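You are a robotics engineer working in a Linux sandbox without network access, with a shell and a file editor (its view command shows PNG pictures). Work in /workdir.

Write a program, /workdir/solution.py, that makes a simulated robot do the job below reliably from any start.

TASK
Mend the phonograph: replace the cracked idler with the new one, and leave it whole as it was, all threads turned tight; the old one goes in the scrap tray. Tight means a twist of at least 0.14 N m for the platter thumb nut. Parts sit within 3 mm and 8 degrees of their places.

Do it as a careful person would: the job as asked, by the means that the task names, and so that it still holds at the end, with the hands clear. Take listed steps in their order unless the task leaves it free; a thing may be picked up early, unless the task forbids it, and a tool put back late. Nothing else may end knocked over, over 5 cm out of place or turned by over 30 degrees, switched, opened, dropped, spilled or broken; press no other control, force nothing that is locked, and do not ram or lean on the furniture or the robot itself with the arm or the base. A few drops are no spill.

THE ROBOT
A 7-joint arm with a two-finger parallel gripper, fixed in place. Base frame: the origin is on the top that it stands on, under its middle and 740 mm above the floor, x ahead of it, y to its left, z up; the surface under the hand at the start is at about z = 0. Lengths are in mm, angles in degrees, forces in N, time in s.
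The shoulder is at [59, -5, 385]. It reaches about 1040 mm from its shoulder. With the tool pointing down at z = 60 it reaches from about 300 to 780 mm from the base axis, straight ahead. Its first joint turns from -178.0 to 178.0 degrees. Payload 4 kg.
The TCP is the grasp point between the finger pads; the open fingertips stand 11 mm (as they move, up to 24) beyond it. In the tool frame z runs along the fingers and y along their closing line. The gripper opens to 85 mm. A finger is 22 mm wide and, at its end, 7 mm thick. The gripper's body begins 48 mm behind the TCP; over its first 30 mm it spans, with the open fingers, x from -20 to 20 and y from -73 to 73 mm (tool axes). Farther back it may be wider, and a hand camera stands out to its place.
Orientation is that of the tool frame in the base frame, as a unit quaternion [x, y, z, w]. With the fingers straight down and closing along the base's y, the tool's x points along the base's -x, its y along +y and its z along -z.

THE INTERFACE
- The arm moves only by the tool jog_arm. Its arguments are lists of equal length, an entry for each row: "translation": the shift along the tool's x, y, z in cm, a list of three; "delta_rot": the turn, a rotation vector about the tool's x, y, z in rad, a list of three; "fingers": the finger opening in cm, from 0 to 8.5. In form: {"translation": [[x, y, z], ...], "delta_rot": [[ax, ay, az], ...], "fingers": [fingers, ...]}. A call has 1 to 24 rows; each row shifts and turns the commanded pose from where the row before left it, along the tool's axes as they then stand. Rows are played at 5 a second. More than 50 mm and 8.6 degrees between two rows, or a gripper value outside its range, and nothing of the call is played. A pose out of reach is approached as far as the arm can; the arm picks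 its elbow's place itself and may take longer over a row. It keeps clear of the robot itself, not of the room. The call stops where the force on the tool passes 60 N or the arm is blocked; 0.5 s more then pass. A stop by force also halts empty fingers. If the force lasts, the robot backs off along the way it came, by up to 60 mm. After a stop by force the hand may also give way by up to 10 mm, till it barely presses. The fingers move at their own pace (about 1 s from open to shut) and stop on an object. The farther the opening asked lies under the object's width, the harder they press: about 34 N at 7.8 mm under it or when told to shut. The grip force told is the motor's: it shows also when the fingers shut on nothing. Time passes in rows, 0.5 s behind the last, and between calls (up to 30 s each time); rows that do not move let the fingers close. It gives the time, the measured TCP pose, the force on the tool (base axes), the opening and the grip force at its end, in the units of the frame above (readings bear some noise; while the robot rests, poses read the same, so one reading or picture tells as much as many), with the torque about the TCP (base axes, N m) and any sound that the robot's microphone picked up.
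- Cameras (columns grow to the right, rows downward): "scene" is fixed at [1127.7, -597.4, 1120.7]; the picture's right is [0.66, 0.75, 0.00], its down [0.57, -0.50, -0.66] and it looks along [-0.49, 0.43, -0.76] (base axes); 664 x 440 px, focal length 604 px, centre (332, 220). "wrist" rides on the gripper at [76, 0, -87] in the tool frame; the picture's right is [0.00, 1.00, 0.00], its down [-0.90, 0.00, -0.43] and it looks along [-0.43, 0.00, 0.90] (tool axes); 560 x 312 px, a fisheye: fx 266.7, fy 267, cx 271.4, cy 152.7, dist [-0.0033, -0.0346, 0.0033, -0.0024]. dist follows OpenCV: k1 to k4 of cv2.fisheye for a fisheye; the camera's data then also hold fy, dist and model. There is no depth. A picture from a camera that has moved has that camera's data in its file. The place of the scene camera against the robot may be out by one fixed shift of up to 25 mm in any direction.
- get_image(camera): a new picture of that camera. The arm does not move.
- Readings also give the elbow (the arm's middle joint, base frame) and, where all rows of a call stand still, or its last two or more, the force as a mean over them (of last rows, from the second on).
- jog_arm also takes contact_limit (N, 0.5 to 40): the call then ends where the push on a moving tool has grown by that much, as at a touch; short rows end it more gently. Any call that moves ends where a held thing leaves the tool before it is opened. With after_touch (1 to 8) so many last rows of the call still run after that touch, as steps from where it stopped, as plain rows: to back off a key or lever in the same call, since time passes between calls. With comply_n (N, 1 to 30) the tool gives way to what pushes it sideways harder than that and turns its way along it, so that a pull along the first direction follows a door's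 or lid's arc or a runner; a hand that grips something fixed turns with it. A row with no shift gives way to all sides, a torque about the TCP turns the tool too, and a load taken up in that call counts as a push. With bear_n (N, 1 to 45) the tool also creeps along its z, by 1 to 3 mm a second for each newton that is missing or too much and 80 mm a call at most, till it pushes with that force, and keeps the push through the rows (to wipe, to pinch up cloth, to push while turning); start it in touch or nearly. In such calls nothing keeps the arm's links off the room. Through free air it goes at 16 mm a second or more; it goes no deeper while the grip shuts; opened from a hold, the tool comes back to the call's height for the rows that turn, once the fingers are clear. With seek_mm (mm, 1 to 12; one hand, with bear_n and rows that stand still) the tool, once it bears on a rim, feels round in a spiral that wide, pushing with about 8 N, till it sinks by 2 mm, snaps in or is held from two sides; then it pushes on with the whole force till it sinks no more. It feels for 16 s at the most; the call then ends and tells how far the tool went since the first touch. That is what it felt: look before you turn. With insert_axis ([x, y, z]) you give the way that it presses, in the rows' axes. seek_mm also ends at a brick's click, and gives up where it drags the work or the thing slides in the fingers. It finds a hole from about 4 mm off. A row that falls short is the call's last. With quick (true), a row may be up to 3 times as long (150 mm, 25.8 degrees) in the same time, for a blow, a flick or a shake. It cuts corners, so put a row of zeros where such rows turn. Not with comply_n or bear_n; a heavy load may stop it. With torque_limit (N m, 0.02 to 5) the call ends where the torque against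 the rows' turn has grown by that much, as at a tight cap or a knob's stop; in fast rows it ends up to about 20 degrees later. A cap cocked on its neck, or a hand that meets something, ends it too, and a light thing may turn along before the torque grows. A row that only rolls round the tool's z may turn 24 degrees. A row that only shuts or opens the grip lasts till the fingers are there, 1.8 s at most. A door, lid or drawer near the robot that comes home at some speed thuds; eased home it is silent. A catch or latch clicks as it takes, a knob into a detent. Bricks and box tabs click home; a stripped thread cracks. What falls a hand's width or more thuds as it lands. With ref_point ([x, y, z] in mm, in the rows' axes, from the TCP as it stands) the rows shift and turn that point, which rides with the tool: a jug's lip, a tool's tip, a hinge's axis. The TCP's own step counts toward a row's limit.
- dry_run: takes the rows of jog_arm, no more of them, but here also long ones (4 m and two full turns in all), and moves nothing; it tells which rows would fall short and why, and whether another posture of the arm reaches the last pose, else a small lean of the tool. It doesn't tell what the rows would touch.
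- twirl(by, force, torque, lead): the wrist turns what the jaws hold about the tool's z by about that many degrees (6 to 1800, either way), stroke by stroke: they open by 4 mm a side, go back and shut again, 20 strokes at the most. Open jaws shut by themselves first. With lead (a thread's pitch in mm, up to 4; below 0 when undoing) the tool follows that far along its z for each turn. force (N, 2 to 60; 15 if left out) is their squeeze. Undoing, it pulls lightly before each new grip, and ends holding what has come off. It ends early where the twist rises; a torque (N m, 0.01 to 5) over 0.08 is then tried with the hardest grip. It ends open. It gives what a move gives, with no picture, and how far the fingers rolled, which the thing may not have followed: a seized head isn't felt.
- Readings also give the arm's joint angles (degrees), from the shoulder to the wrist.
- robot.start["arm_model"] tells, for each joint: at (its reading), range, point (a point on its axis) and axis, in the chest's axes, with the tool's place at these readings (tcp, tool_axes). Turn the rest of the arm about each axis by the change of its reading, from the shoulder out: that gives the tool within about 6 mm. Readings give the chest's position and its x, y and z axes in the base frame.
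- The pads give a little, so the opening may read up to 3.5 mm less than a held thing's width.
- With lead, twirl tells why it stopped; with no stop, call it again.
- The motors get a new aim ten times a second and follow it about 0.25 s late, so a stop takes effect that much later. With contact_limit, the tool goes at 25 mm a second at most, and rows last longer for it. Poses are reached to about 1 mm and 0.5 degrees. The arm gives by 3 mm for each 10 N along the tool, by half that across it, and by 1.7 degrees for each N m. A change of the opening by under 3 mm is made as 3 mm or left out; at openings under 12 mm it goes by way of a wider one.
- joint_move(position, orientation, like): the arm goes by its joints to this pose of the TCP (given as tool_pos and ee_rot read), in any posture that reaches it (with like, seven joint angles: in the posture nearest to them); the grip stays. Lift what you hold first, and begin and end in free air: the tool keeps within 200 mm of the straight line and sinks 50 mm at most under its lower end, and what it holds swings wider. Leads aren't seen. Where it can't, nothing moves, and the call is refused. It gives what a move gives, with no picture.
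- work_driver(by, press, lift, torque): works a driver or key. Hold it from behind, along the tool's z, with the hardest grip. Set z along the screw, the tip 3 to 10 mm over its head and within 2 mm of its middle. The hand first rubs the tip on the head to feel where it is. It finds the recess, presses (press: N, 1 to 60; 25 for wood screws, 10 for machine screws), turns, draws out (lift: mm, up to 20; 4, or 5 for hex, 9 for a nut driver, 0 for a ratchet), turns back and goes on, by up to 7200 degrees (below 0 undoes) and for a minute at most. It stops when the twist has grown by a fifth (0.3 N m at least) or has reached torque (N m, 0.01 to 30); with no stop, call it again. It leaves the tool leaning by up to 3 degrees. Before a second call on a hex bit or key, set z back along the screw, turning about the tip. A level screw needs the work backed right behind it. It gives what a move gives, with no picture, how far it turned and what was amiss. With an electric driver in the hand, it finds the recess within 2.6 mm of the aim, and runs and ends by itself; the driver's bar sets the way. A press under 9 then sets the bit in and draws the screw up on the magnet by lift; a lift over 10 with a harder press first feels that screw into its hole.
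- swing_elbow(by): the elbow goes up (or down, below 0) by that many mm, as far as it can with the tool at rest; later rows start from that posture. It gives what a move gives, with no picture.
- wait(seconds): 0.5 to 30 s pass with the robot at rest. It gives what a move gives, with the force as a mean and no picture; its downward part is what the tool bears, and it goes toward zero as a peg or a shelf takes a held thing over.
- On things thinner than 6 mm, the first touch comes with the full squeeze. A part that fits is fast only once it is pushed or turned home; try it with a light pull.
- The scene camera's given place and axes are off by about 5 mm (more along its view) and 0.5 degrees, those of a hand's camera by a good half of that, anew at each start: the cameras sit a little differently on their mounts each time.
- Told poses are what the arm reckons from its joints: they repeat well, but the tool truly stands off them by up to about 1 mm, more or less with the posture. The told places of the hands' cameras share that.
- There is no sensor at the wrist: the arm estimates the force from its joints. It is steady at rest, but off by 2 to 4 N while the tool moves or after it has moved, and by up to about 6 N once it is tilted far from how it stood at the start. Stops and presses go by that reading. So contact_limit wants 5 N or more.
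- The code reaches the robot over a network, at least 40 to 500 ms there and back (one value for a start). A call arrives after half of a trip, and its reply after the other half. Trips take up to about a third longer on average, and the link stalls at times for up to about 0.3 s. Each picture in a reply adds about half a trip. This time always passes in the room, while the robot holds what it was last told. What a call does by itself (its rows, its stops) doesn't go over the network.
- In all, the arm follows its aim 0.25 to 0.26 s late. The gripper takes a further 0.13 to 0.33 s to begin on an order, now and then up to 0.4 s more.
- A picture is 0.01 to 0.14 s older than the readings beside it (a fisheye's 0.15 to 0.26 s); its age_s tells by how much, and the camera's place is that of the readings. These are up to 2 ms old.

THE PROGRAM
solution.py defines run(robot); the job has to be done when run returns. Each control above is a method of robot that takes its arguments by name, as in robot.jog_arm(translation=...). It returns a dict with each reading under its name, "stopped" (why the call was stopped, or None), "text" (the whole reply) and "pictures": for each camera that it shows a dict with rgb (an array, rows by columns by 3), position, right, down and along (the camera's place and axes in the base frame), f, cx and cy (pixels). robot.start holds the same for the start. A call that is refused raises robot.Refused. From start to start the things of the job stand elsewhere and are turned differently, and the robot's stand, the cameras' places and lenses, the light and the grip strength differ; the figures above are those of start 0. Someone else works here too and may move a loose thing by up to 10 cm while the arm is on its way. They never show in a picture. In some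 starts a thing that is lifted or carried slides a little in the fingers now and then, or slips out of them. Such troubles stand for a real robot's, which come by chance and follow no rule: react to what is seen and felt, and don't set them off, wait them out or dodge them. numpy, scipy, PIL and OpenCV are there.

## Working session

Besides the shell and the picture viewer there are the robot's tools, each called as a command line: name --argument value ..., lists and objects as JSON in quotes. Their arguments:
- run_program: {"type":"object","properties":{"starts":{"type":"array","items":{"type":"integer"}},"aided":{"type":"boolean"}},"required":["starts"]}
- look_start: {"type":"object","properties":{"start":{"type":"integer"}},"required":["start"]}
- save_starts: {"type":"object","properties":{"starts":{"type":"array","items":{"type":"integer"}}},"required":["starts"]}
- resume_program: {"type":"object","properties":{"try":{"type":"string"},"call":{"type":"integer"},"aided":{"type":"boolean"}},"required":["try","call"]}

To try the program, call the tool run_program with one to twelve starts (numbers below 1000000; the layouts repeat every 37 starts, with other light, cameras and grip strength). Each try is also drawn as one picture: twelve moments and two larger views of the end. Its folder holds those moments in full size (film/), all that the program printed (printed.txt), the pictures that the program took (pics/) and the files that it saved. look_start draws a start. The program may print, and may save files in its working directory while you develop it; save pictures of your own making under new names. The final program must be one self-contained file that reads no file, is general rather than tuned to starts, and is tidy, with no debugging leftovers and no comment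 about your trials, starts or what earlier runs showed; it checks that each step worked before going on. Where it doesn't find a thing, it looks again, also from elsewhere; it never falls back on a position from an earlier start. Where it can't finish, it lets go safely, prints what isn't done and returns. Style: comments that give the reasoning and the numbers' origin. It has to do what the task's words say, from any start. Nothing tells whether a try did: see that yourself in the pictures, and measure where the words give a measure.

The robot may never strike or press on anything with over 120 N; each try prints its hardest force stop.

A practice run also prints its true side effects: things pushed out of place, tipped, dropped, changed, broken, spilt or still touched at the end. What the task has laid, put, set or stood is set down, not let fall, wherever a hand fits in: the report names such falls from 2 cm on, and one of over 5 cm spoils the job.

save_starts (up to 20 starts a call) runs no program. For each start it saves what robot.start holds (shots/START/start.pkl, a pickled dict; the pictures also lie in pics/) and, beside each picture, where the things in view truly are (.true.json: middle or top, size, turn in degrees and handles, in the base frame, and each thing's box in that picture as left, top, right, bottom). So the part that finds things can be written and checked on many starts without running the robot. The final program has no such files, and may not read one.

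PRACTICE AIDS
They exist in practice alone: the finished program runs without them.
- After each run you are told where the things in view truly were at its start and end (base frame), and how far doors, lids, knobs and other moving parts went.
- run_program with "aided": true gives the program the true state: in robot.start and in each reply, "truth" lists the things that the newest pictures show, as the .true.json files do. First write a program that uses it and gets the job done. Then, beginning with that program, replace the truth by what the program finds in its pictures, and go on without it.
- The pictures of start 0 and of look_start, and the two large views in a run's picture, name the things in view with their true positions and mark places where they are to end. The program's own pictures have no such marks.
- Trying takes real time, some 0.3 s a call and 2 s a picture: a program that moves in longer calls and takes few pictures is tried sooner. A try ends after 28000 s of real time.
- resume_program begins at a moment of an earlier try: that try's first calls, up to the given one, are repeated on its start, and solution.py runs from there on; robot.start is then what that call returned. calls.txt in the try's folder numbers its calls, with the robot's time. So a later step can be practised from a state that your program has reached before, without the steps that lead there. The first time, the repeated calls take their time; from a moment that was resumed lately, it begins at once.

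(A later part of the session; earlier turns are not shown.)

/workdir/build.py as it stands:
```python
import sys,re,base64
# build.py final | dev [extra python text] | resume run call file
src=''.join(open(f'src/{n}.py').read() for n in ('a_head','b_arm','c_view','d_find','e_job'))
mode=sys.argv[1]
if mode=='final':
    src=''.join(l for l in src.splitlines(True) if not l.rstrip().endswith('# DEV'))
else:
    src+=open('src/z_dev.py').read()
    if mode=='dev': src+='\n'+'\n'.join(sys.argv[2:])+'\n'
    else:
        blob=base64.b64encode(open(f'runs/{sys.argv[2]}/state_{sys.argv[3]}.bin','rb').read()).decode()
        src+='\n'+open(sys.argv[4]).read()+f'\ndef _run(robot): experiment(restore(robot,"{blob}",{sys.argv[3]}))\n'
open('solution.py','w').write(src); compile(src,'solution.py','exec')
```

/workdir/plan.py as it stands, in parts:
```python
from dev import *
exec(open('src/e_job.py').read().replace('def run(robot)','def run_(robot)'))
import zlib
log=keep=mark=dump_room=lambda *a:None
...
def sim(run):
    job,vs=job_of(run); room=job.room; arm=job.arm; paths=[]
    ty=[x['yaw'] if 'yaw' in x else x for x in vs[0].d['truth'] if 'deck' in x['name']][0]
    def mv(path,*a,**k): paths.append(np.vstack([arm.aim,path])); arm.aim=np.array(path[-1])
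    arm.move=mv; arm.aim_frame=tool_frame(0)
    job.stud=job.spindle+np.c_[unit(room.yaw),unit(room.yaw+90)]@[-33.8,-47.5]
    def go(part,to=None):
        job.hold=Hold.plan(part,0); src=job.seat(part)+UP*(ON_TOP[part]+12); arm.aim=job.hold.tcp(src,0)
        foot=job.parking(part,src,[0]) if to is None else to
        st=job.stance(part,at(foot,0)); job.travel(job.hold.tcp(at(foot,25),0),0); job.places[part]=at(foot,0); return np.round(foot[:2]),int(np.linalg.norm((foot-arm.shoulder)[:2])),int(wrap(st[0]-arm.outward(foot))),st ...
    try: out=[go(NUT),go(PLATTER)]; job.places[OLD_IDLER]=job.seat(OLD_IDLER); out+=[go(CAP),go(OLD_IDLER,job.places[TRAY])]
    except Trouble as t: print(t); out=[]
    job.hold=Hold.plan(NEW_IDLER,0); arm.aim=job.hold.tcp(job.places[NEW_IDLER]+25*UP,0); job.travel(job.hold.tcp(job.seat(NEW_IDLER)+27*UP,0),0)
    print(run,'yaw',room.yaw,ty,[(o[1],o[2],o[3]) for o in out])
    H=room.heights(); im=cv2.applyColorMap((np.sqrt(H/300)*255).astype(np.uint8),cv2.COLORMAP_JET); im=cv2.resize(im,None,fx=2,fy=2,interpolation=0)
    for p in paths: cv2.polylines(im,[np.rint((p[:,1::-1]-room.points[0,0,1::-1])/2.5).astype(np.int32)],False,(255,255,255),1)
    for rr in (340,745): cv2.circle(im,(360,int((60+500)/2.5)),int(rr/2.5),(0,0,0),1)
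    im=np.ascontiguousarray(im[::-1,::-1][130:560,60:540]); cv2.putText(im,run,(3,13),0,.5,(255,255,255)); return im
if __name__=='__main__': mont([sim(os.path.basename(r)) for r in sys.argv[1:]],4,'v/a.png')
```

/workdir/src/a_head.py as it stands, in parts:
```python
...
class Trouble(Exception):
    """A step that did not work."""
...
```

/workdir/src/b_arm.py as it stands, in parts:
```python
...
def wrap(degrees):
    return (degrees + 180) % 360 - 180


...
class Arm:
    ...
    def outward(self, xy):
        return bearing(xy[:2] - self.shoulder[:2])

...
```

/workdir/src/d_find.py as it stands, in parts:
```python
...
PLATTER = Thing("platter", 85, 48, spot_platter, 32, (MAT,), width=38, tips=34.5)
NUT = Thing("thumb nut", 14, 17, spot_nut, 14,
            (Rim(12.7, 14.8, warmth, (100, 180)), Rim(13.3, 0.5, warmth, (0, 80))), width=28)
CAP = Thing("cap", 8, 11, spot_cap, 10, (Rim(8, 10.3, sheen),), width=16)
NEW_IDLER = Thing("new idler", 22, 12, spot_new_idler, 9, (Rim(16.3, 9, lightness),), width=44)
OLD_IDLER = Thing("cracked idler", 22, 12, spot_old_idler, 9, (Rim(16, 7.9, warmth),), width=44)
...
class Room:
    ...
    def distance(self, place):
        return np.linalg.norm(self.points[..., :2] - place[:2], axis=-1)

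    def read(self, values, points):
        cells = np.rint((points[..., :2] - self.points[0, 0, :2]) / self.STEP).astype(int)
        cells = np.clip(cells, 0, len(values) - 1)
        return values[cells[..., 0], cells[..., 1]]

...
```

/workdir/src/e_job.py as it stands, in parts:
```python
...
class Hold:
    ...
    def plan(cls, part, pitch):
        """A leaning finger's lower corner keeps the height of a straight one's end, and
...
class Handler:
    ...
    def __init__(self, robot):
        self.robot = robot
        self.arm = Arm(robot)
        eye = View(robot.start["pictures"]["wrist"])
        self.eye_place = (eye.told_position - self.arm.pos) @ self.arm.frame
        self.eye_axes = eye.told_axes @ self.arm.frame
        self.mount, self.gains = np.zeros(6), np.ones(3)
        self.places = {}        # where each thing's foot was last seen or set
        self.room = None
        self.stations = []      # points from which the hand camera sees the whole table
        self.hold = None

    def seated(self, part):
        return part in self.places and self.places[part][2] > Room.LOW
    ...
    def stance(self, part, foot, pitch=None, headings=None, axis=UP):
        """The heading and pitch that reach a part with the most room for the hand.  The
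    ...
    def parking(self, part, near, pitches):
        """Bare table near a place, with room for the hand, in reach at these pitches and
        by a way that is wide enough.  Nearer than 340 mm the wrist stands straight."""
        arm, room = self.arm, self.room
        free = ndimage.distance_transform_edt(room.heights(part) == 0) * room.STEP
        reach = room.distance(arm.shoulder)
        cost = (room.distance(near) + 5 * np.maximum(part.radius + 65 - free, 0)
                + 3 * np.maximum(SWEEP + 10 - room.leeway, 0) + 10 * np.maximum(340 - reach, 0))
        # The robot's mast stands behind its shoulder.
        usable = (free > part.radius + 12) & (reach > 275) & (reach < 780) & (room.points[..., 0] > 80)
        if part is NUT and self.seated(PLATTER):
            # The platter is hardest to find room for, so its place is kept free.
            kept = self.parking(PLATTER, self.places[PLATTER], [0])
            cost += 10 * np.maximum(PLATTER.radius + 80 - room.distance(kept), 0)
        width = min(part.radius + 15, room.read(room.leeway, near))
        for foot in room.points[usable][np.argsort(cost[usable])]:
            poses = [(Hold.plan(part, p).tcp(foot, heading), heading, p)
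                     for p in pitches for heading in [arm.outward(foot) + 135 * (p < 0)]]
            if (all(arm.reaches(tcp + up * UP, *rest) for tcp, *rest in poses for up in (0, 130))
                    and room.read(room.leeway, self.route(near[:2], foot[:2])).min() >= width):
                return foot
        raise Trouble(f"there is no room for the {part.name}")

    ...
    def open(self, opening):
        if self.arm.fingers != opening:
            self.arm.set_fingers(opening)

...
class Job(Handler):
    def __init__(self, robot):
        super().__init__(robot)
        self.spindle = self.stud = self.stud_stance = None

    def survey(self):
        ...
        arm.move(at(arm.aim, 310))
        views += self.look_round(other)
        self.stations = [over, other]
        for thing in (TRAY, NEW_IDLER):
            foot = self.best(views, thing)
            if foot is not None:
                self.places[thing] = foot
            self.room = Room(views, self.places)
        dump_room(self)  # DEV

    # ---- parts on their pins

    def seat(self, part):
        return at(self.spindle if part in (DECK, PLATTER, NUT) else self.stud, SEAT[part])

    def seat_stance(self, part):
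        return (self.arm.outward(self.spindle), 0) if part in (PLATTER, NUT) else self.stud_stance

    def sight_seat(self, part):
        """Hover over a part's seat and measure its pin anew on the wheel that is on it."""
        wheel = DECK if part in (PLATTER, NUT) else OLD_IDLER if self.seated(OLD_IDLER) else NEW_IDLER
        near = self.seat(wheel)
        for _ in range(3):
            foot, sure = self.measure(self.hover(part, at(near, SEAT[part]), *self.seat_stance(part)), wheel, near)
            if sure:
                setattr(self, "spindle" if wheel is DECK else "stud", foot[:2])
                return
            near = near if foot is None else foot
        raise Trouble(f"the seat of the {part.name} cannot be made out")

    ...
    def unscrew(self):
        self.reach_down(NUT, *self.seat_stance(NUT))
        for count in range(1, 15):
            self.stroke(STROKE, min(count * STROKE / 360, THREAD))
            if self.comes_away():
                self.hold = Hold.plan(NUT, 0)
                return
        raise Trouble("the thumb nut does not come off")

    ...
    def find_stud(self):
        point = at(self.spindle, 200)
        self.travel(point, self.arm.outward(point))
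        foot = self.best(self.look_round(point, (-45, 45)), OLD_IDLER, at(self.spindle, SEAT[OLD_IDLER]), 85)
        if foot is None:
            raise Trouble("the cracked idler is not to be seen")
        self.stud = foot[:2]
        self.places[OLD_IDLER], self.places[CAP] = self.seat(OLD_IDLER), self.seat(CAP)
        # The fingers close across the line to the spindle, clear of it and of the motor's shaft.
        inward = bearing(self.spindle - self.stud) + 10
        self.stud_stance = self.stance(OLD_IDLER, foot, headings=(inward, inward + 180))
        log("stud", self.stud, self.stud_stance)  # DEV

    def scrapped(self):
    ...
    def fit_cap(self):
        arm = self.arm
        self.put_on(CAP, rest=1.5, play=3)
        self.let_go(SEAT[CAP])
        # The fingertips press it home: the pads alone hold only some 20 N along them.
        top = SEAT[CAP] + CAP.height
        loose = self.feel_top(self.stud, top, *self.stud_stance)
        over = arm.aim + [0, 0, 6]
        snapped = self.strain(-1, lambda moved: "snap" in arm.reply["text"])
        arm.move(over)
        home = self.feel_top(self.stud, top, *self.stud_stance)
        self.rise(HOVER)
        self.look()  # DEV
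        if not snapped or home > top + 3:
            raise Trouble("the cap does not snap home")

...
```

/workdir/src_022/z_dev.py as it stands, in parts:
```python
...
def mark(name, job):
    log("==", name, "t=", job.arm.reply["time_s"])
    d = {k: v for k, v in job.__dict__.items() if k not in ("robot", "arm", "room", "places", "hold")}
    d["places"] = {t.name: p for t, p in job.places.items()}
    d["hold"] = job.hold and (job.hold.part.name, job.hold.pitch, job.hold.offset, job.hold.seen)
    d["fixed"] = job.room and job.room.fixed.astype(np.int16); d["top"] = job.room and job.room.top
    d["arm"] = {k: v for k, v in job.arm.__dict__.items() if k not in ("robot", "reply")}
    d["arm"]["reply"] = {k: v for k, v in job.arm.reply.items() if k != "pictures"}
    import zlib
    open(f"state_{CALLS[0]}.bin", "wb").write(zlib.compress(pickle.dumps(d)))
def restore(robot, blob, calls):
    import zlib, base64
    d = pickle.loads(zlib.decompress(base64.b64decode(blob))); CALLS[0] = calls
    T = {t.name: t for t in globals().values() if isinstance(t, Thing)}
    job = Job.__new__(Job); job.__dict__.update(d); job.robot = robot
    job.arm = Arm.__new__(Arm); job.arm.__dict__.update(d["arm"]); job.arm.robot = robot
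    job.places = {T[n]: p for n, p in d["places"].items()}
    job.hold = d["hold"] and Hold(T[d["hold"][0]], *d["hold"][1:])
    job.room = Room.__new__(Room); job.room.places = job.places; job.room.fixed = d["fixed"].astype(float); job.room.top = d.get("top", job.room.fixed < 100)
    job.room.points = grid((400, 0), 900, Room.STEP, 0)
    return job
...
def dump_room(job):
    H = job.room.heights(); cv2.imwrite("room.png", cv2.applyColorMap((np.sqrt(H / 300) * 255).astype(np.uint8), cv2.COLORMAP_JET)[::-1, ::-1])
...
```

View /workdir/v/a.png

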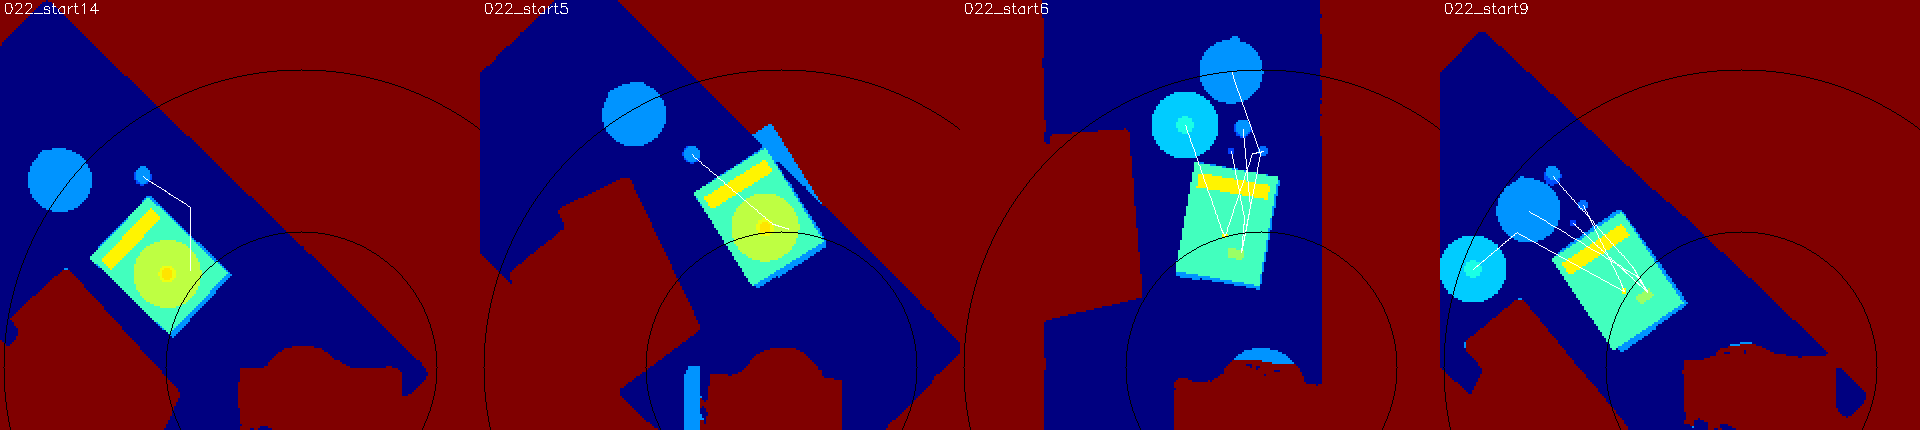

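```bash
cd /workdir && python build.py dev "def _run(robot):
    job = Job(robot); mark('a', job); job.survey(); mark('b', job)" && echo ok
```

```text
ok
```

run_program --starts '[0,1,3,10,15,16,17,18,19,20,21,22]' --aided true

```text
start 0: the program ran to its end; ended at 59 s after 36 calls; force stops 0; side effects: none; picture: runs/023_start0/film.png
truly, at the start (base frame, mm): phonograph deck middle [387.0, -48.0, 61.0], turned -4.0 degrees; new idler middle [731.0, -88.0, 6.0], turned 80.0 degrees; phonograph platter middle [357.0, -46.0, 87.0], turned -4.0 degrees; platter thumb nut middle [357.0, -46.0, 120.0], turned -4.0 degrees; scrap tray top [742.0, 46.0, 4.0], turned 76.0 degrees
truly, at the end (base frame, mm): phonograph deck middle [387.0, -48.0, 61.0], turned -4.0 degrees; new idler middle [731.0, -88.0, 6.0], turned 80.0 degrees; phonograph platter middle [357.0, -46.0, 87.0], turned -4.0 degrees; platter thumb nut middle [357.0, -46.0, 120.0], turned -4.0 degrees; scrap tray top [742.0, 46.0, 4.0], turned 76.0 degrees; scrap tray middle [742.0, 46.0, 11.0], turned 76.0 degrees; phonograph leaflet middle [688.0, 234.0, 133.0], turned 0.0 degrees

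start 1: the program ran to its end; ended at 72 s after 36 calls; force stops 0; side effects: none; picture: runs/023_start1/film.png
truly, at the start (base frame, mm): phonograph deck middle [449.0, 194.0, 61.0], turned 96.0 degrees; new idler middle [618.0, 330.0, 6.0], turned -86.0 degrees; phonograph platter middle [452.0, 164.0, 87.0], turned 96.0 degrees; platter thumb nut middle [452.0, 164.0, 120.0], turned 96.0 degrees; scrap tray top [565.0, 570.0, 4.0], turned 39.0 degrees; phonograph leaflet middle [257.0, 460.0, 133.0], turned 45.0 degrees
truly, at the end (base frame, mm): phonograph deck middle [449.0, 194.0, 61.0], turned 96.0 degrees; new idler middle [618.0, 330.0, 6.0], turned -86.0 degrees; phonograph platter middle [452.0, 164.0, 87.0], turned 96.0 degrees; platter thumb nut middle [452.0, 164.0, 120.0], turned 96.0 degrees; scrap tray top [565.0, 570.0, 4.0], turned 39.0 degrees; phonograph leaflet middle [257.0, 460.0, 133.0], turned 45.0 degrees; scrap tray middle [565.0, 570.0, 11.0], turned 39.0 degrees

start 3: the program ran to its end; ended at 63 s after 36 calls; force stops 0; side effects: none; picture: runs/023_start3/film.png
truly, at the start (base frame, mm): phonograph deck middle [414.0, 13.0, 61.0], turned -8.0 degrees; new idler middle [867.0, -114.0, 6.0], turned -118.0 degrees; phonograph platter middle [385.0, 17.0, 87.0], turned -8.0 degrees; platter thumb nut middle [385.0, 17.0, 120.0], turned -8.0 degrees; scrap tray top [676.0, -195.0, 4.0], turned -29.0 degrees; scrap tray middle [676.0, -195.0, 11.0], turned -29.0 degrees
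truly, at the end (base frame, mm): phonograph deck middle [414.0, 13.0, 61.0], turned -8.0 degrees; new idler middle [867.0, -114.0, 6.0], turned -118.0 degrees; phonograph platter middle [385.0, 17.0, 87.0], turned -8.0 degrees; platter thumb nut middle [385.0, 17.0, 120.0], turned -8.0 degrees; scrap tray top [676.0, -195.0, 4.0], turned -29.0 degrees; phonograph leaflet middle [483.0, 257.0, 133.0], turned -2.0 degrees; scrap tray middle [676.0, -195.0, 11.0], turned -29.0 degrees

start 10: the program ran to its end; ended at 75 s after 36 calls; force stops 0; side effects: none; picture: runs/023_start10/film.png
truly, at the start (base frame, mm): phonograph deck middle [712.0, -11.0, 61.0], turned 138.0 degrees; new idler middle [341.0, 183.0, 6.0], turned -93.0 degrees; phonograph platter middle [734.0, -31.0, 87.0], turned 138.0 degrees; platter thumb nut middle [734.0, -31.0, 120.0], turned 138.0 degrees; scrap tray top [403.0, 21.0, 4.0], turned 2.0 degrees; phonograph leaflet middle [477.0, -316.0, 133.0], turned -176.0 degrees; scrap tray middle [403.0, 21.0, 11.0], turned 2.0 degrees
truly, at the end (base frame, mm): phonograph deck middle [712.0, -11.0, 61.0], turned 138.0 degrees; new idler middle [341.0, 183.0, 6.0], turned -93.0 degrees; phonograph platter middle [734.0, -31.0, 87.0], turned 138.0 degrees; platter thumb nut middle [734.0, -31.0, 120.0], turned 138.0 degrees; scrap tray top [403.0, 21.0, 4.0], turned 2.0 degrees; phonograph leaflet middle [477.0, -316.0, 133.0], turned -176.0 degrees; scrap tray middle [403.0, 21.0, 11.0], turned 2.0 degrees

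start 15: the program ran to its end; ended at 71 s after 36 calls; force stops 0; side effects: none; picture: runs/023_start15/film.png
truly, at the start (base frame, mm): phonograph deck middle [394.0, 91.0, 61.0], turned 8.0 degrees; new idler middle [699.0, 393.0, 6.0], turned -122.0 degrees; phonograph platter middle [364.0, 87.0, 87.0], turned 8.0 degrees; platter thumb nut middle [364.0, 87.0, 120.0], turned 8.0 degrees; scrap tray top [545.0, 305.0, 4.0], turned 142.0 degrees; scrap tray middle [545.0, 305.0, 11.0], turned 142.0 degrees; phonograph leaflet middle [354.0, 509.0, 133.0], turned 36.0 degrees
truly, at the end (base frame, mm): phonograph deck middle [394.0, 91.0, 61.0], turned 8.0 degrees; new idler middle [699.0, 393.0, 6.0], turned -122.0 degrees; phonograph platter middle [364.0, 87.0, 87.0], turned 8.0 degrees; platter thumb nut middle [364.0, 87.0, 120.0], turned 8.0 degrees; scrap tray top [545.0, 305.0, 4.0], turned 142.0 degrees; scrap tray middle [545.0, 305.0, 11.0], turned 142.0 degrees; phonograph leaflet middle [354.0, 509.0, 133.0], turned 36.0 degrees

start 16: the program ran to its end; ended at 59 s after 36 calls; force stops 0; side effects: none; picture: runs/023_start16/film.png
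truly, at the start (base frame, mm): phonograph deck middle [411.0, -87.0, 61.0], turned 12.0 degrees; new idler middle [733.0, -63.0, 6.0], turned -115.0 degrees; phonograph platter middle [382.0, -94.0, 87.0], turned 12.0 degrees; platter thumb nut middle [382.0, -94.0, 120.0], turned 12.0 degrees; scrap tray top [704.0, 52.0, 4.0], turned -11.0 degrees
truly, at the end (base frame, mm): phonograph deck middle [411.0, -87.0, 61.0], turned 12.0 degrees; new idler middle [733.0, -63.0, 6.0], turned -115.0 degrees; phonograph platter middle [382.0, -94.0, 87.0], turned 12.0 degrees; platter thumb nut middle [382.0, -94.0, 120.0], turned 12.0 degrees; scrap tray top [704.0, 52.0, 4.0], turned -11.0 degrees; scrap tray middle [704.0, 52.0, 11.0], turned -11.0 degrees; phonograph leaflet middle [474.0, 279.0, 133.0], turned -7.0 degrees

start 17: the program ran to its end; ended at 72 s after 36 calls; force stops 0; side effects: none; picture: runs/023_start17/film.png
truly, at the start (base frame, mm): phonograph deck middle [404.0, -69.0, 61.0], turned 38.0 degrees; new idler middle [674.0, -83.0, 6.0], turned 66.0 degrees; phonograph platter middle [380.0, -87.0, 87.0], turned 38.0 degrees; platter thumb nut middle [380.0, -87.0, 120.0], turned 38.0 degrees; scrap tray top [814.0, -108.0, 4.0], turned 10.0 degrees; phonograph leaflet middle [520.0, 232.0, 133.0], turned 0.0 degrees
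truly, at the end (base frame, mm): phonograph deck middle [404.0, -69.0, 61.0], turned 38.0 degrees; new idler middle [674.0, -83.0, 6.0], turned 66.0 degrees; phonograph platter middle [380.0, -87.0, 87.0], turned 38.0 degrees; platter thumb nut middle [380.0, -87.0, 120.0], turned 38.0 degrees; scrap tray top [814.0, -108.0, 4.0], turned 10.0 degrees; phonograph leaflet middle [520.0, 232.0, 133.0], turned 0.0 degrees; scrap tray middle [814.0, -108.0, 11.0], turned 10.0 degrees

start 18: the program ran to its end; ended at 64 s after 36 calls; force stops 0; side effects: none; picture: runs/023_start18/film.png
truly, at the start (base frame, mm): phonograph deck middle [278.0, -282.0, 61.0], turned -80.0 degrees; new idler middle [386.0, -540.0, 6.0], turned 76.0 degrees; phonograph platter middle [273.0, -253.0, 87.0], turned -80.0 degrees; platter thumb nut middle [273.0, -253.0, 120.0], turned -80.0 degrees; scrap tray top [527.0, -574.0, 4.0], turned -152.0 degrees; phonograph leaflet middle [609.0, -215.0, 133.0], turned -44.0 degrees
truly, at the end (base frame, mm): phonograph deck middle [278.0, -282.0, 61.0], turned -80.0 degrees; new idler middle [386.0, -540.0, 6.0], turned 76.0 degrees; phonograph platter middle [273.0, -253.0, 87.0], turned -80.0 degrees; platter thumb nut middle [273.0, -253.0, 120.0], turned -80.0 degrees; scrap tray top [527.0, -574.0, 4.0], turned -152.0 degrees; scrap tray middle [527.0, -574.0, 11.0], turned -152.0 degrees; phonograph leaflet middle [609.0, -215.0, 133.0], turned -44.0 degrees

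start 19: the program ran to its end; ended at 72 s after 36 calls; force stops 0; side effects: none; picture: runs/023_start19/film.png
truly, at the start (base frame, mm): phonograph deck middle [385.0, 160.0, 61.0], turned -2.0 degrees; new idler middle [594.0, 343.0, 6.0], turned 85.0 degrees; phonograph platter middle [355.0, 161.0, 87.0], turned -2.0 degrees; platter thumb nut middle [355.0, 161.0, 120.0], turned -2.0 degrees; scrap tray top [677.0, 471.0, 4.0], turned 37.0 degrees; phonograph leaflet middle [289.0, 521.0, 133.0], turned 40.0 degrees
truly, at the end (base frame, mm): phonograph deck middle [385.0, 160.0, 61.0], turned -2.0 degrees; new idler middle [594.0, 343.0, 6.0], turned 85.0 degrees; phonograph platter middle [355.0, 161.0, 87.0], turned -2.0 degrees; platter thumb nut middle [355.0, 161.0, 120.0], turned -2.0 degrees; scrap tray top [677.0, 471.0, 4.0], turned 37.0 degrees; phonograph leaflet middle [289.0, 521.0, 133.0], turned 40.0 degrees; scrap tray middle [677.0, 471.0, 11.0], turned 37.0 degrees

start 20: the program ran to its end; ended at 66 s after 36 calls; force stops 0; side effects: none; picture: runs/023_start20/film.png
truly, at the start (base frame, mm): phonograph deck middle [472.0, 64.0, 61.0], turned -13.0 degrees; new idler middle [685.0, 97.0, 6.0], turned -16.0 degrees; phonograph platter middle [443.0, 70.0, 87.0], turned -13.0 degrees; platter thumb nut middle [443.0, 70.0, 120.0], turned -13.0 degrees; scrap tray top [868.0, 49.0, 4.0], turned 50.0 degrees; phonograph leaflet middle [439.0, 371.0, 133.0], turned 7.0 degrees; scrap tray middle [868.0, 49.0, 11.0], turned 50.0 degrees
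truly, at the end (base frame, mm): phonograph deck middle [472.0, 64.0, 61.0], turned -13.0 degrees; new idler middle [685.0, 97.0, 6.0], turned -16.0 degrees; phonograph platter middle [443.0, 70.0, 87.0], turned -13.0 degrees; platter thumb nut middle [443.0, 70.0, 120.0], turned -13.0 degrees; scrap tray top [868.0, 49.0, 4.0], turned 50.0 degrees; phonograph leaflet middle [439.0, 371.0, 133.0], turned 7.0 degrees; scrap tray middle [868.0, 49.0, 11.0], turned 50.0 degrees

start 21: the program ran to its end; ended at 67 s after 36 calls; force stops 0; side effects: none; picture: runs/023_start21/film.png
truly, at the start (base frame, mm): phonograph deck middle [449.0, 98.0, 61.0], turned 10.0 degrees; new idler middle [652.0, -39.0, 6.0], turned -161.0 degrees; phonograph platter middle [419.0, 93.0, 87.0], turned 10.0 degrees; platter thumb nut middle [419.0, 93.0, 120.0], turned 10.0 degrees; scrap tray top [779.0, 84.0, 4.0], turned 21.0 degrees; phonograph leaflet middle [485.0, 371.0, 133.0], turned 0.0 degrees
truly, at the end (base frame, mm): phonograph deck middle [449.0, 98.0, 61.0], turned 10.0 degrees; new idler middle [652.0, -39.0, 6.0], turned -161.0 degrees; phonograph platter middle [419.0, 93.0, 87.0], turned 10.0 degrees; platter thumb nut middle [419.0, 93.0, 120.0], turned 10.0 degrees; scrap tray top [779.0, 84.0, 4.0], turned 21.0 degrees; scrap tray middle [779.0, 84.0, 11.0], turned 21.0 degrees; phonograph leaflet middle [485.0, 371.0, 133.0], turned 0.0 degrees

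start 22: the program ran to its end; ended at 70 s after 36 calls; force stops 0; side effects: none; picture: runs/023_start22/film.png
truly, at the start (base frame, mm): phonograph deck middle [487.0, 1.0, 61.0], turned 30.0 degrees; new idler middle [708.0, -86.0, 6.0], turned -33.0 degrees; phonograph platter middle [461.0, -14.0, 87.0], turned 30.0 degrees; platter thumb nut middle [461.0, -14.0, 120.0], turned 30.0 degrees; scrap tray top [860.0, -100.0, 4.0], turned -12.0 degrees; phonograph leaflet middle [654.0, 304.0, 133.0], turned 3.0 degrees
truly, at the end (base frame, mm): phonograph deck middle [487.0, 1.0, 61.0], turned 30.0 degrees; new idler middle [708.0, -86.0, 6.0], turned -33.0 degrees; phonograph platter middle [461.0, -14.0, 87.0], turned 30.0 degrees; platter thumb nut middle [461.0, -14.0, 120.0], turned 30.0 degrees; scrap tray top [860.0, -100.0, 4.0], turned -12.0 degrees; phonograph leaflet middle [654.0, 304.0, 133.0], turned 3.0 degrees; scrap tray middle [860.0, -100.0, 11.0], turned -12.0 degrees
```

run_program --starts '[23,24,25,26,27,28,29,30,32,33,34,35]' --aided true

```text
start 23: the program ran to its end; ended at 78 s after 36 calls; force stops 0; side effects: none; picture: runs/024_start23/film.png
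truly, at the start (base frame, mm): phonograph deck middle [363.0, 285.0, 61.0], turned 64.0 degrees; new idler middle [439.0, 541.0, 6.0], turned 44.0 degrees; phonograph platter middle [350.0, 258.0, 87.0], turned 64.0 degrees; platter thumb nut middle [350.0, 258.0, 120.0], turned 64.0 degrees; scrap tray top [600.0, 539.0, 4.0], turned 59.0 degrees
truly, at the end (base frame, mm): phonograph deck middle [363.0, 285.0, 61.0], turned 64.0 degrees; new idler middle [439.0, 541.0, 6.0], turned 44.0 degrees; phonograph platter middle [350.0, 258.0, 87.0], turned 64.0 degrees; platter thumb nut middle [350.0, 258.0, 120.0], turned 64.0 degrees; scrap tray top [600.0, 539.0, 4.0], turned 59.0 degrees; scrap tray middle [600.0, 539.0, 11.0], turned 59.0 degrees; phonograph leaflet middle [197.0, 574.0, 133.0], turned 39.0 degrees

start 24: the program ran to its end; ended at 68 s after 36 calls; force stops 0; side effects: none; picture: runs/024_start24/film.png
truly, at the start (base frame, mm): phonograph deck middle [463.0, -9.0, 61.0], turned 25.0 degrees; new idler middle [685.0, -215.0, 6.0], turned -117.0 degrees; phonograph platter middle [436.0, -22.0, 87.0], turned 25.0 degrees; platter thumb nut middle [436.0, -22.0, 120.0], turned 25.0 degrees; scrap tray top [711.0, 10.0, 4.0], turned -101.0 degrees; scrap tray middle [711.0, 10.0, 11.0], turned -101.0 degrees
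truly, at the end (base frame, mm): phonograph deck middle [463.0, -9.0, 61.0], turned 25.0 degrees; new idler middle [685.0, -215.0, 6.0], turned -117.0 degrees; phonograph platter middle [436.0, -22.0, 87.0], turned 25.0 degrees; platter thumb nut middle [436.0, -22.0, 120.0], turned 25.0 degrees; scrap tray top [711.0, 10.0, 4.0], turned -101.0 degrees; scrap tray middle [711.0, 10.0, 11.0], turned -101.0 degrees; phonograph leaflet middle [546.0, 282.0, 133.0], turned 1.0 degrees

start 25: the program ran to its end; ended at 74 s after 36 calls; force stops 0; side effects: none; picture: runs/024_start25/film.png
truly, at the start (base frame, mm): phonograph deck middle [397.0, 23.0, 61.0], turned -28.0 degrees; new idler middle [665.0, -98.0, 6.0], turned 30.0 degrees; phonograph platter middle [370.0, 37.0, 87.0], turned -28.0 degrees; platter thumb nut middle [370.0, 37.0, 120.0], turned -28.0 degrees; scrap tray top [710.0, 75.0, 4.0], turned 14.0 degrees
truly, at the end (base frame, mm): phonograph deck middle [397.0, 23.0, 61.0], turned -28.0 degrees; new idler middle [665.0, -98.0, 6.0], turned 30.0 degrees; phonograph platter middle [370.0, 37.0, 87.0], turned -28.0 degrees; platter thumb nut middle [370.0, 37.0, 120.0], turned -28.0 degrees; scrap tray top [710.0, 75.0, 4.0], turned 14.0 degrees; scrap tray middle [710.0, 75.0, 11.0], turned 14.0 degrees; phonograph leaflet middle [525.0, 341.0, 133.0], turned 9.0 degrees

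start 26: the program ran to its end; ended at 58 s after 36 calls; force stops 0; side effects: none; picture: runs/024_start26/film.png
truly, at the start (base frame, mm): phonograph deck middle [305.0, -268.0, 61.0], turned -24.0 degrees; new idler middle [382.0, -525.0, 6.0], turned 169.0 degrees; phonograph platter middle [277.0, -256.0, 87.0], turned -24.0 degrees; platter thumb nut middle [277.0, -256.0, 120.0], turned -24.0 degrees; scrap tray top [528.0, -416.0, 4.0], turned -13.0 degrees; phonograph leaflet middle [544.0, -90.0, 133.0], turned -43.0 degrees; scrap tray middle [528.0, -416.0, 11.0], turned -13.0 degrees
truly, at the end (base frame, mm): phonograph deck middle [305.0, -268.0, 61.0], turned -24.0 degrees; new idler middle [382.0, -525.0, 6.0], turned 169.0 degrees; phonograph platter middle [277.0, -256.0, 87.0], turned -24.0 degrees; platter thumb nut middle [277.0, -256.0, 120.0], turned -24.0 degrees; scrap tray top [528.0, -416.0, 4.0], turned -13.0 degrees; scrap tray middle [528.0, -416.0, 11.0], turned -13.0 degrees; phonograph leaflet middle [544.0, -90.0, 133.0], turned -43.0 degrees

start 27: the program ran to its end; ended at 68 s after 36 calls; force stops 0; side effects: none; picture: runs/024_start27/film.png
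truly, at the start (base frame, mm): phonograph deck middle [447.0, 2.0, 61.0], turned 0.0 degrees; new idler middle [698.0, -129.0, 6.0], turned -26.0 degrees; phonograph platter middle [417.0, 2.0, 87.0], turned 0.0 degrees; platter thumb nut middle [417.0, 2.0, 120.0], turned 0.0 degrees; scrap tray top [784.0, -10.0, 4.0], turned -159.0 degrees; phonograph leaflet middle [643.0, 254.0, 133.0], turned 1.0 degrees; scrap tray middle [784.0, -10.0, 11.0], turned -159.0 degrees
truly, at the end (base frame, mm): phonograph deck middle [447.0, 2.0, 61.0], turned 0.0 degrees; new idler middle [698.0, -129.0, 6.0], turned -26.0 degrees; phonograph platter middle [417.0, 2.0, 87.0], turned 0.0 degrees; platter thumb nut middle [417.0, 2.0, 120.0], turned 0.0 degrees; scrap tray top [784.0, -10.0, 4.0], turned -159.0 degrees; scrap tray middle [784.0, -10.0, 11.0], turned -159.0 degrees; phonograph leaflet middle [643.0, 254.0, 133.0], turned 1.0 degrees

start 28: the program ran to its end; ended at 85 s after 37 calls; force stops 0; side effects: none; picture: runs/024_start28/film.png
truly, at the start (base frame, mm): phonograph deck middle [461.0, 25.0, 61.0], turned -24.0 degrees; new idler middle [725.0, -132.0, 6.0], turned 14.0 degrees; phonograph platter middle [434.0, 37.0, 87.0], turned -24.0 degrees; platter thumb nut middle [434.0, 37.0, 120.0], turned -24.0 degrees; scrap tray top [767.0, -13.0, 4.0], turned -9.0 degrees
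truly, at the end (base frame, mm): phonograph deck middle [461.0, 25.0, 61.0], turned -24.0 degrees; new idler middle [725.0, -132.0, 6.0], turned 14.0 degrees; phonograph platter middle [434.0, 37.0, 87.0], turned -24.0 degrees; platter thumb nut middle [434.0, 37.0, 120.0], turned -24.0 degrees; scrap tray top [767.0, -13.0, 4.0], turned -9.0 degrees; scrap tray middle [767.0, -13.0, 11.0], turned -9.0 degrees; phonograph leaflet middle [634.0, 345.0, 133.0], turned 3.0 degrees

start 29: the program ran to its end; ended at 74 s after 36 calls; force stops 0; side effects: none; picture: runs/024_start29/film.png
truly, at the start (base frame, mm): phonograph deck middle [350.0, 218.0, 61.0], turned -1.0 degrees; new idler middle [656.0, 338.0, 6.0], turned 108.0 degrees; phonograph platter middle [320.0, 218.0, 87.0], turned -1.0 degrees; platter thumb nut middle [320.0, 218.0, 120.0], turned -1.0 degrees; scrap tray top [517.0, 464.0, 4.0], turned 49.0 degrees
truly, at the end (base frame, mm): phonograph deck middle [350.0, 218.0, 61.0], turned -1.0 degrees; new idler middle [656.0, 338.0, 6.0], turned 108.0 degrees; phonograph platter middle [320.0, 218.0, 87.0], turned -1.0 degrees; platter thumb nut middle [320.0, 218.0, 120.0], turned -1.0 degrees; scrap tray top [517.0, 464.0, 4.0], turned 49.0 degrees; scrap tray middle [517.0, 464.0, 11.0], turned 49.0 degrees; phonograph leaflet middle [242.0, 547.0, 133.0], turned 50.0 degrees

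start 30: the program ran to its end; ended at 72 s after 36 calls; force stops 0; side effects: none; picture: runs/024_start30/film.png
truly, at the start (base frame, mm): phonograph deck middle [444.0, -73.0, 61.0], turned -21.0 degrees; new idler middle [662.0, -254.0, 6.0], turned 177.0 degrees; phonograph platter middle [416.0, -62.0, 87.0], turned -21.0 degrees; platter thumb nut middle [416.0, -62.0, 120.0], turned -21.0 degrees; scrap tray top [736.0, -72.0, 4.0], turned 33.0 degrees; phonograph leaflet middle [547.0, 254.0, 133.0], turned 0.0 degrees; scrap tray middle [736.0, -72.0, 11.0], turned 33.0 degrees
truly, at the end (base frame, mm): phonograph deck middle [444.0, -73.0, 61.0], turned -21.0 degrees; new idler middle [662.0, -254.0, 6.0], turned 177.0 degrees; phonograph platter middle [416.0, -62.0, 87.0], turned -21.0 degrees; platter thumb nut middle [416.0, -62.0, 120.0], turned -21.0 degrees; scrap tray top [736.0, -72.0, 4.0], turned 33.0 degrees; scrap tray middle [736.0, -72.0, 11.0], turned 33.0 degrees; phonograph leaflet middle [547.0, 254.0, 133.0], turned 0.0 degrees

start 32: the program ran to its end; ended at 79 s after 36 calls; force stops 0; side effects: none; picture: runs/024_start32/film.png
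truly, at the start (base frame, mm): phonograph deck middle [284.0, 315.0, 61.0], turned 64.0 degrees; new idler middle [480.0, 546.0, 6.0], turned -58.0 degrees; phonograph platter middle [271.0, 288.0, 87.0], turned 64.0 degrees; platter thumb nut middle [271.0, 288.0, 120.0], turned 64.0 degrees; scrap tray top [613.0, 605.0, 4.0], turned 164.0 degrees
truly, at the end (base frame, mm): phonograph deck middle [284.0, 315.0, 61.0], turned 64.0 degrees; new idler middle [480.0, 546.0, 6.0], turned -58.0 degrees; phonograph platter middle [271.0, 288.0, 87.0], turned 64.0 degrees; platter thumb nut middle [271.0, 288.0, 120.0], turned 64.0 degrees; scrap tray top [613.0, 605.0, 4.0], turned 164.0 degrees; scrap tray middle [613.0, 605.0, 11.0], turned 164.0 degrees; phonograph leaflet middle [125.0, 613.0, 133.0], turned 41.0 degrees

start 33: the program ran to its end; ended at 72 s after 36 calls; force stops 0; side effects: none; picture: runs/024_start33/film.png
truly, at the start (base frame, mm): phonograph deck middle [434.0, -128.0, 61.0], turned -4.0 degrees; new idler middle [826.0, -277.0, 6.0], turned 162.0 degrees; phonograph platter middle [404.0, -126.0, 87.0], turned -4.0 degrees; platter thumb nut middle [404.0, -126.0, 120.0], turned -4.0 degrees; scrap tray top [741.0, -109.0, 4.0], turned -89.0 degrees; phonograph leaflet middle [589.0, 164.0, 133.0], turned 5.0 degrees
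truly, at the end (base frame, mm): phonograph deck middle [434.0, -128.0, 61.0], turned -4.0 degrees; new idler middle [826.0, -277.0, 6.0], turned 162.0 degrees; phonograph platter middle [404.0, -126.0, 87.0], turned -4.0 degrees; platter thumb nut middle [404.0, -126.0, 120.0], turned -4.0 degrees; scrap tray top [741.0, -109.0, 4.0], turned -89.0 degrees; scrap tray middle [741.0, -109.0, 11.0], turned -89.0 degrees; phonograph leaflet middle [589.0, 164.0, 133.0], turned 5.0 degrees

start 34: the program ran to its end; ended at 61 s after 36 calls; force stops 0; side effects: none; picture: runs/024_start34/film.png
truly, at the start (base frame, mm): phonograph deck middle [260.0, -337.0, 61.0], turned -82.0 degrees; new idler middle [369.0, -644.0, 6.0], turned 40.0 degrees; phonograph platter middle [256.0, -307.0, 87.0], turned -82.0 degrees; platter thumb nut middle [256.0, -307.0, 120.0], turned -82.0 degrees; scrap tray top [480.0, -530.0, 4.0], turned -118.0 degrees
truly, at the end (base frame, mm): phonograph deck middle [260.0, -337.0, 61.0], turned -82.0 degrees; new idler middle [369.0, -644.0, 6.0], turned 40.0 degrees; phonograph platter middle [256.0, -307.0, 87.0], turned -82.0 degrees; platter thumb nut middle [256.0, -307.0, 120.0], turned -82.0 degrees; scrap tray top [480.0, -530.0, 4.0], turned -118.0 degrees; scrap tray middle [480.0, -530.0, 11.0], turned -118.0 degrees; phonograph leaflet middle [659.0, -269.0, 133.0], turned -45.0 degrees

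start 35: the program ran to its end; ended at 73 s after 36 calls; force stops 0; side effects: none; picture: runs/024_start35/film.png
truly, at the start (base frame, mm): phonograph deck middle [460.0, 35.0, 61.0], turned -7.0 degrees; new idler middle [862.0, -75.0, 6.0], turned 157.0 degrees; phonograph platter middle [431.0, 39.0, 87.0], turned -7.0 degrees; platter thumb nut middle [431.0, 39.0, 120.0], turned -7.0 degrees; scrap tray top [732.0, 13.0, 4.0], turned 99.0 degrees; phonograph leaflet middle [608.0, 318.0, 133.0], turned -3.0 degrees
truly, at the end (base frame, mm): phonograph deck middle [460.0, 35.0, 61.0], turned -7.0 degrees; new idler middle [862.0, -75.0, 6.0], turned 157.0 degrees; phonograph platter middle [431.0, 39.0, 87.0], turned -7.0 degrees; platter thumb nut middle [431.0, 39.0, 120.0], turned -7.0 degrees; scrap tray top [732.0, 13.0, 4.0], turned 99.0 degrees; scrap tray middle [732.0, 13.0, 11.0], turned 99.0 degrees; phonograph leaflet middle [608.0, 318.0, 133.0], turned -3.0 degrees
```

```bash
cd /workdir && python - <<'E'
p='src/e_job.py'; s=open(p).read()
s=s.replace('''        if part is NUT and self.seated(PLATTER):
            # The platter is hardest to find room for, so its place is kept free.
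            kept = self.parking(PLATTER, self.places[PLATTER], [0])
            cost += 10 * np.maximum(PLATTER.radius + 80 - room.distance(kept), 0)
''','''        if part is not PLATTER and self.seated(PLATTER):
            cost += 10 * np.maximum(PLATTER.radius + 80 - room.distance(self.kept_free), 0)
''')
s=s.replace("(reach > 275) & (reach < 780) &","(reach > 275) & (reach < 830) &")
s=s.replace('''        self.hold = None

    def seated''','''        self.kept_free = None   # where the platter is to go
        self.hold = None

    def seated''')
s=s.replace('''        self.spindle = self.stud = self.stud_stance = None
''','''        self.spindle = self.stud = None
        self.stances = {}       # the heading and pitch for each part on its pin
''')
s=s.replace('''    def seat_stance(self, part):
        return (self.arm.outward(self.spindle), 0) if part in (PLATTER, NUT) else self.stud_stance

''','')
s=s.replace("self.seat_stance(part)","self.stances[part]").replace("self.seat_stance(NUT)","self.stances[NUT]").replace("*self.stud_stance","*self.stances[CAP]")
s=s.replace('''        self.stud_stance = self.stance(OLD_IDLER, foot, headings=(inward, inward + 180))
        log("stud", self.stud, self.stud_stance)  # DEV''','''        stance = self.stance(OLD_IDLER, foot, headings=(inward, inward + 180))
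        self.stances.update(dict.fromkeys((OLD_IDLER, NEW_IDLER, CAP), stance))
        log("stud", self.stud, stance)  # DEV''')
s=s.replace('''        dump_room(self)  # DEV
''','''        dump_room(self)  # DEV
        self.stances[NUT] = arm.outward(self.spindle), 0
        self.plan_platter()

    def plan_platter(self):
        """The platter is hardest to find room for; held at a pitch it goes farther out."""
        for pitch in (0, 4, 8, 12, 16):
            try:
                self.kept_free = self.parking(PLATTER, self.seat(PLATTER), [pitch])
                self.stances[PLATTER] = self.stance(PLATTER, self.seat(PLATTER), pitch)
                return
            except Trouble:
                continue
        raise Trouble("there is no room for the platter")
''')
open(p,'w').write(s)
s=open('plan.py').read()
s=s.replace("job.hold=Hold.plan(part,0); src","pp=job.stances[PLATTER][1] if part is PLATTER else 0; job.hold=Hold.plan(part,pp); src").replace("job.parking(part,src,[0])","job.parking(part,src,[pp])")
s=s.replace("try: out=[go(NUT)","job.stances={}\n    try: job.plan_platter(); out=[go(NUT)").replace("print(run,'yaw',room.yaw,ty,","print(run,'yaw',int(wrap(room.yaw-ty)),'pl',[(int(wrap(h-arm.outward(job.spindle))),p) for h,p in job.stances.values()],")
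s=s.replace("[130:560,60:540]); ","[200:560,70:650]); im=cv2.resize(im,None,fx=.55,fy=.55,interpolation=cv2.INTER_AREA); ").replace("],4,'v/a.png')","],6,'v/a.png')")
open('plan.py','w').write(s)
p='src/z_dev.py'; s=open(p).read()
s=s.replace('"room", "places", "hold")}','"room", "places", "hold", "stances")}\n    d["stances"] = {t.name: p for t, p in job.stances.items()}; d["leeway"] = job.room and job.room.leeway.astype(np.int16); d["yaw"] = job.room and job.room.yaw')
s=s.replace('''    job.hold = d["hold"] and''','''    job.stances = {T[n]: p for n, p in d["stances"].items()}
    job.hold = d["hold"] and''').replace('''    job.room.points =''','''    job.room.leeway = d["leeway"].astype(float); job.room.yaw = d["yaw"]
    job.room.points =''')
open(p,'w').write(s)
E
time python plan.py runs/022_* runs/023_* runs/024_*
```

```text
022_start11 yaw 2 pl [(-90, 0)] [(525, 0, 0), (551, 0, 0), (506, 30, 0), (646, -30, 0)]
022_start12 yaw 1 pl [(-45, 0)] [(340, -15, 0), (605, 0, 0), (500, -30, 0), (705, -15, 0)]
022_start13 yaw -1 pl [(-90, 0)] [(648, 0, 0), (304, 30, 0), (422, -120, 0), (771, 0, 12)]
022_start14 yaw 1 pl [(-45, 8)] [(633, 0, 0), (752, 0, 8), (380, 0, 0), (762, -15, 8)]
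022_start2 yaw 0 pl [(0, 0)] [(520, 0, 0), (342, 0, 0), (585, 0, 0), (644, 0, 0)]
022_start31 yaw 1 pl [(-15, 0)] [(546, 0, 0), (710, 0, 0), (341, 0, 0), (604, 30, 0)]
022_start4 yaw -1 pl [(75, 0)] [(525, 0, 0), (711, 0, 0), (515, 0, 0), (649, -45, 0)]
022_start5 yaw -1 pl [(0, 8)] [(339, -60, 0), (756, 0, 8), (525, 15, 0), (729, 0, 4)]
022_start6 yaw 1 pl [(-15, 0)] [(540, 0, 0), (634, 0, 0), (545, -15, 0), (742, 15, 8)]
022_start7 yaw -2 pl [(-75, 8)] [(586, 75, 0), (752, 0, 8), (610, 0, 0), (656, 45, 0)]
022_start8 yaw 1 pl [(0, 0)] [(649, 0, 0), (342, 30, 0), (607, 0, 0), (796, 0, 16)]
022_start9 yaw 1 pl [(30, 0)] [(565, 0, 0), (713, 0, 0), (553, -15, 0), (659, -15, 0)]
023_start0 yaw 0 pl [(0, 0)] [(543, 0, 0), (341, 0, 0), (550, 0, 0), (680, 0, 0)]
023_start1 yaw 0 pl [(-15, 0)] [(649, 0, 0), (320, 45, 0), (606, 0, 0), (761, 0, 8)]
023_start10 yaw -2 pl [(-90, 0)] [(481, 90, 0), (479, 0, 0), (530, 120, 0), (343, 15, 0)]
023_start15 yaw -2 pl [(75, 0)] [(430, 15, 0), (275, 60, 0), (449, 60, 0), (572, 30, 0)]
023_start16 yaw -2 pl [(0, 8)] [(582, 0, 0), (756, 0, 8), (536, 0, 0), (641, 15, 0)]
023_start17 yaw 0 pl [(-75, 0)] [(559, 0, 0), (567, 0, 0), (460, -30, 0), (758, 0, 8)]
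023_start18 yaw 0 pl [(0, 0)] [(550, 0, 0), (591, 0, 0), (342, -135, 0), (736, 15, 4)]
023_start19 yaw -2 pl [(-30, 0)] [(592, 0, 0), (548, 0, 0), (439, 45, 0), (774, 15, 12)]
023_start20 yaw -1 pl [(0, 0)] [(620, 0, 0), (713, 0, 0), (676, 0, 0), (808, 15, 20)]
023_start21 yaw 2 pl [(30, 0)] [(599, 0, 0), (490, 0, 0), (347, -30, 0), (724, 15, 4)]Traceback (most recent call last):
  File "/workdir/plan.py", line 33, in <module>
    if __name__=='__main__': mont([sim(os.path.basename(r)) for r in sys.argv[1:]],6,'v/a.png')
                                   ~~~^^^^^^^^^^^^^^^^^^^^^
  File "/workdir/plan.py", line 25, in sim
    try: job.plan_platter(); out=[go(NUT),go(PLATTER)]; job.places[OLD_IDLER]=job.seat(OLD_IDLER); out+=[go(CAP),go(OLD_IDLER,job.places[TRAY])]
                                                                                                                              ~~~~~~~~~~^^^^^^
KeyError: Thing(name='scrap tray', radius=80, height=22, spot=<function spot_tray at 0x7f0dd2b39f80>, level=14, rims=(), width=0.0, tips=2.3)

real	1m31.869s
user	1m28.:00s
sys	0m1.359s
```

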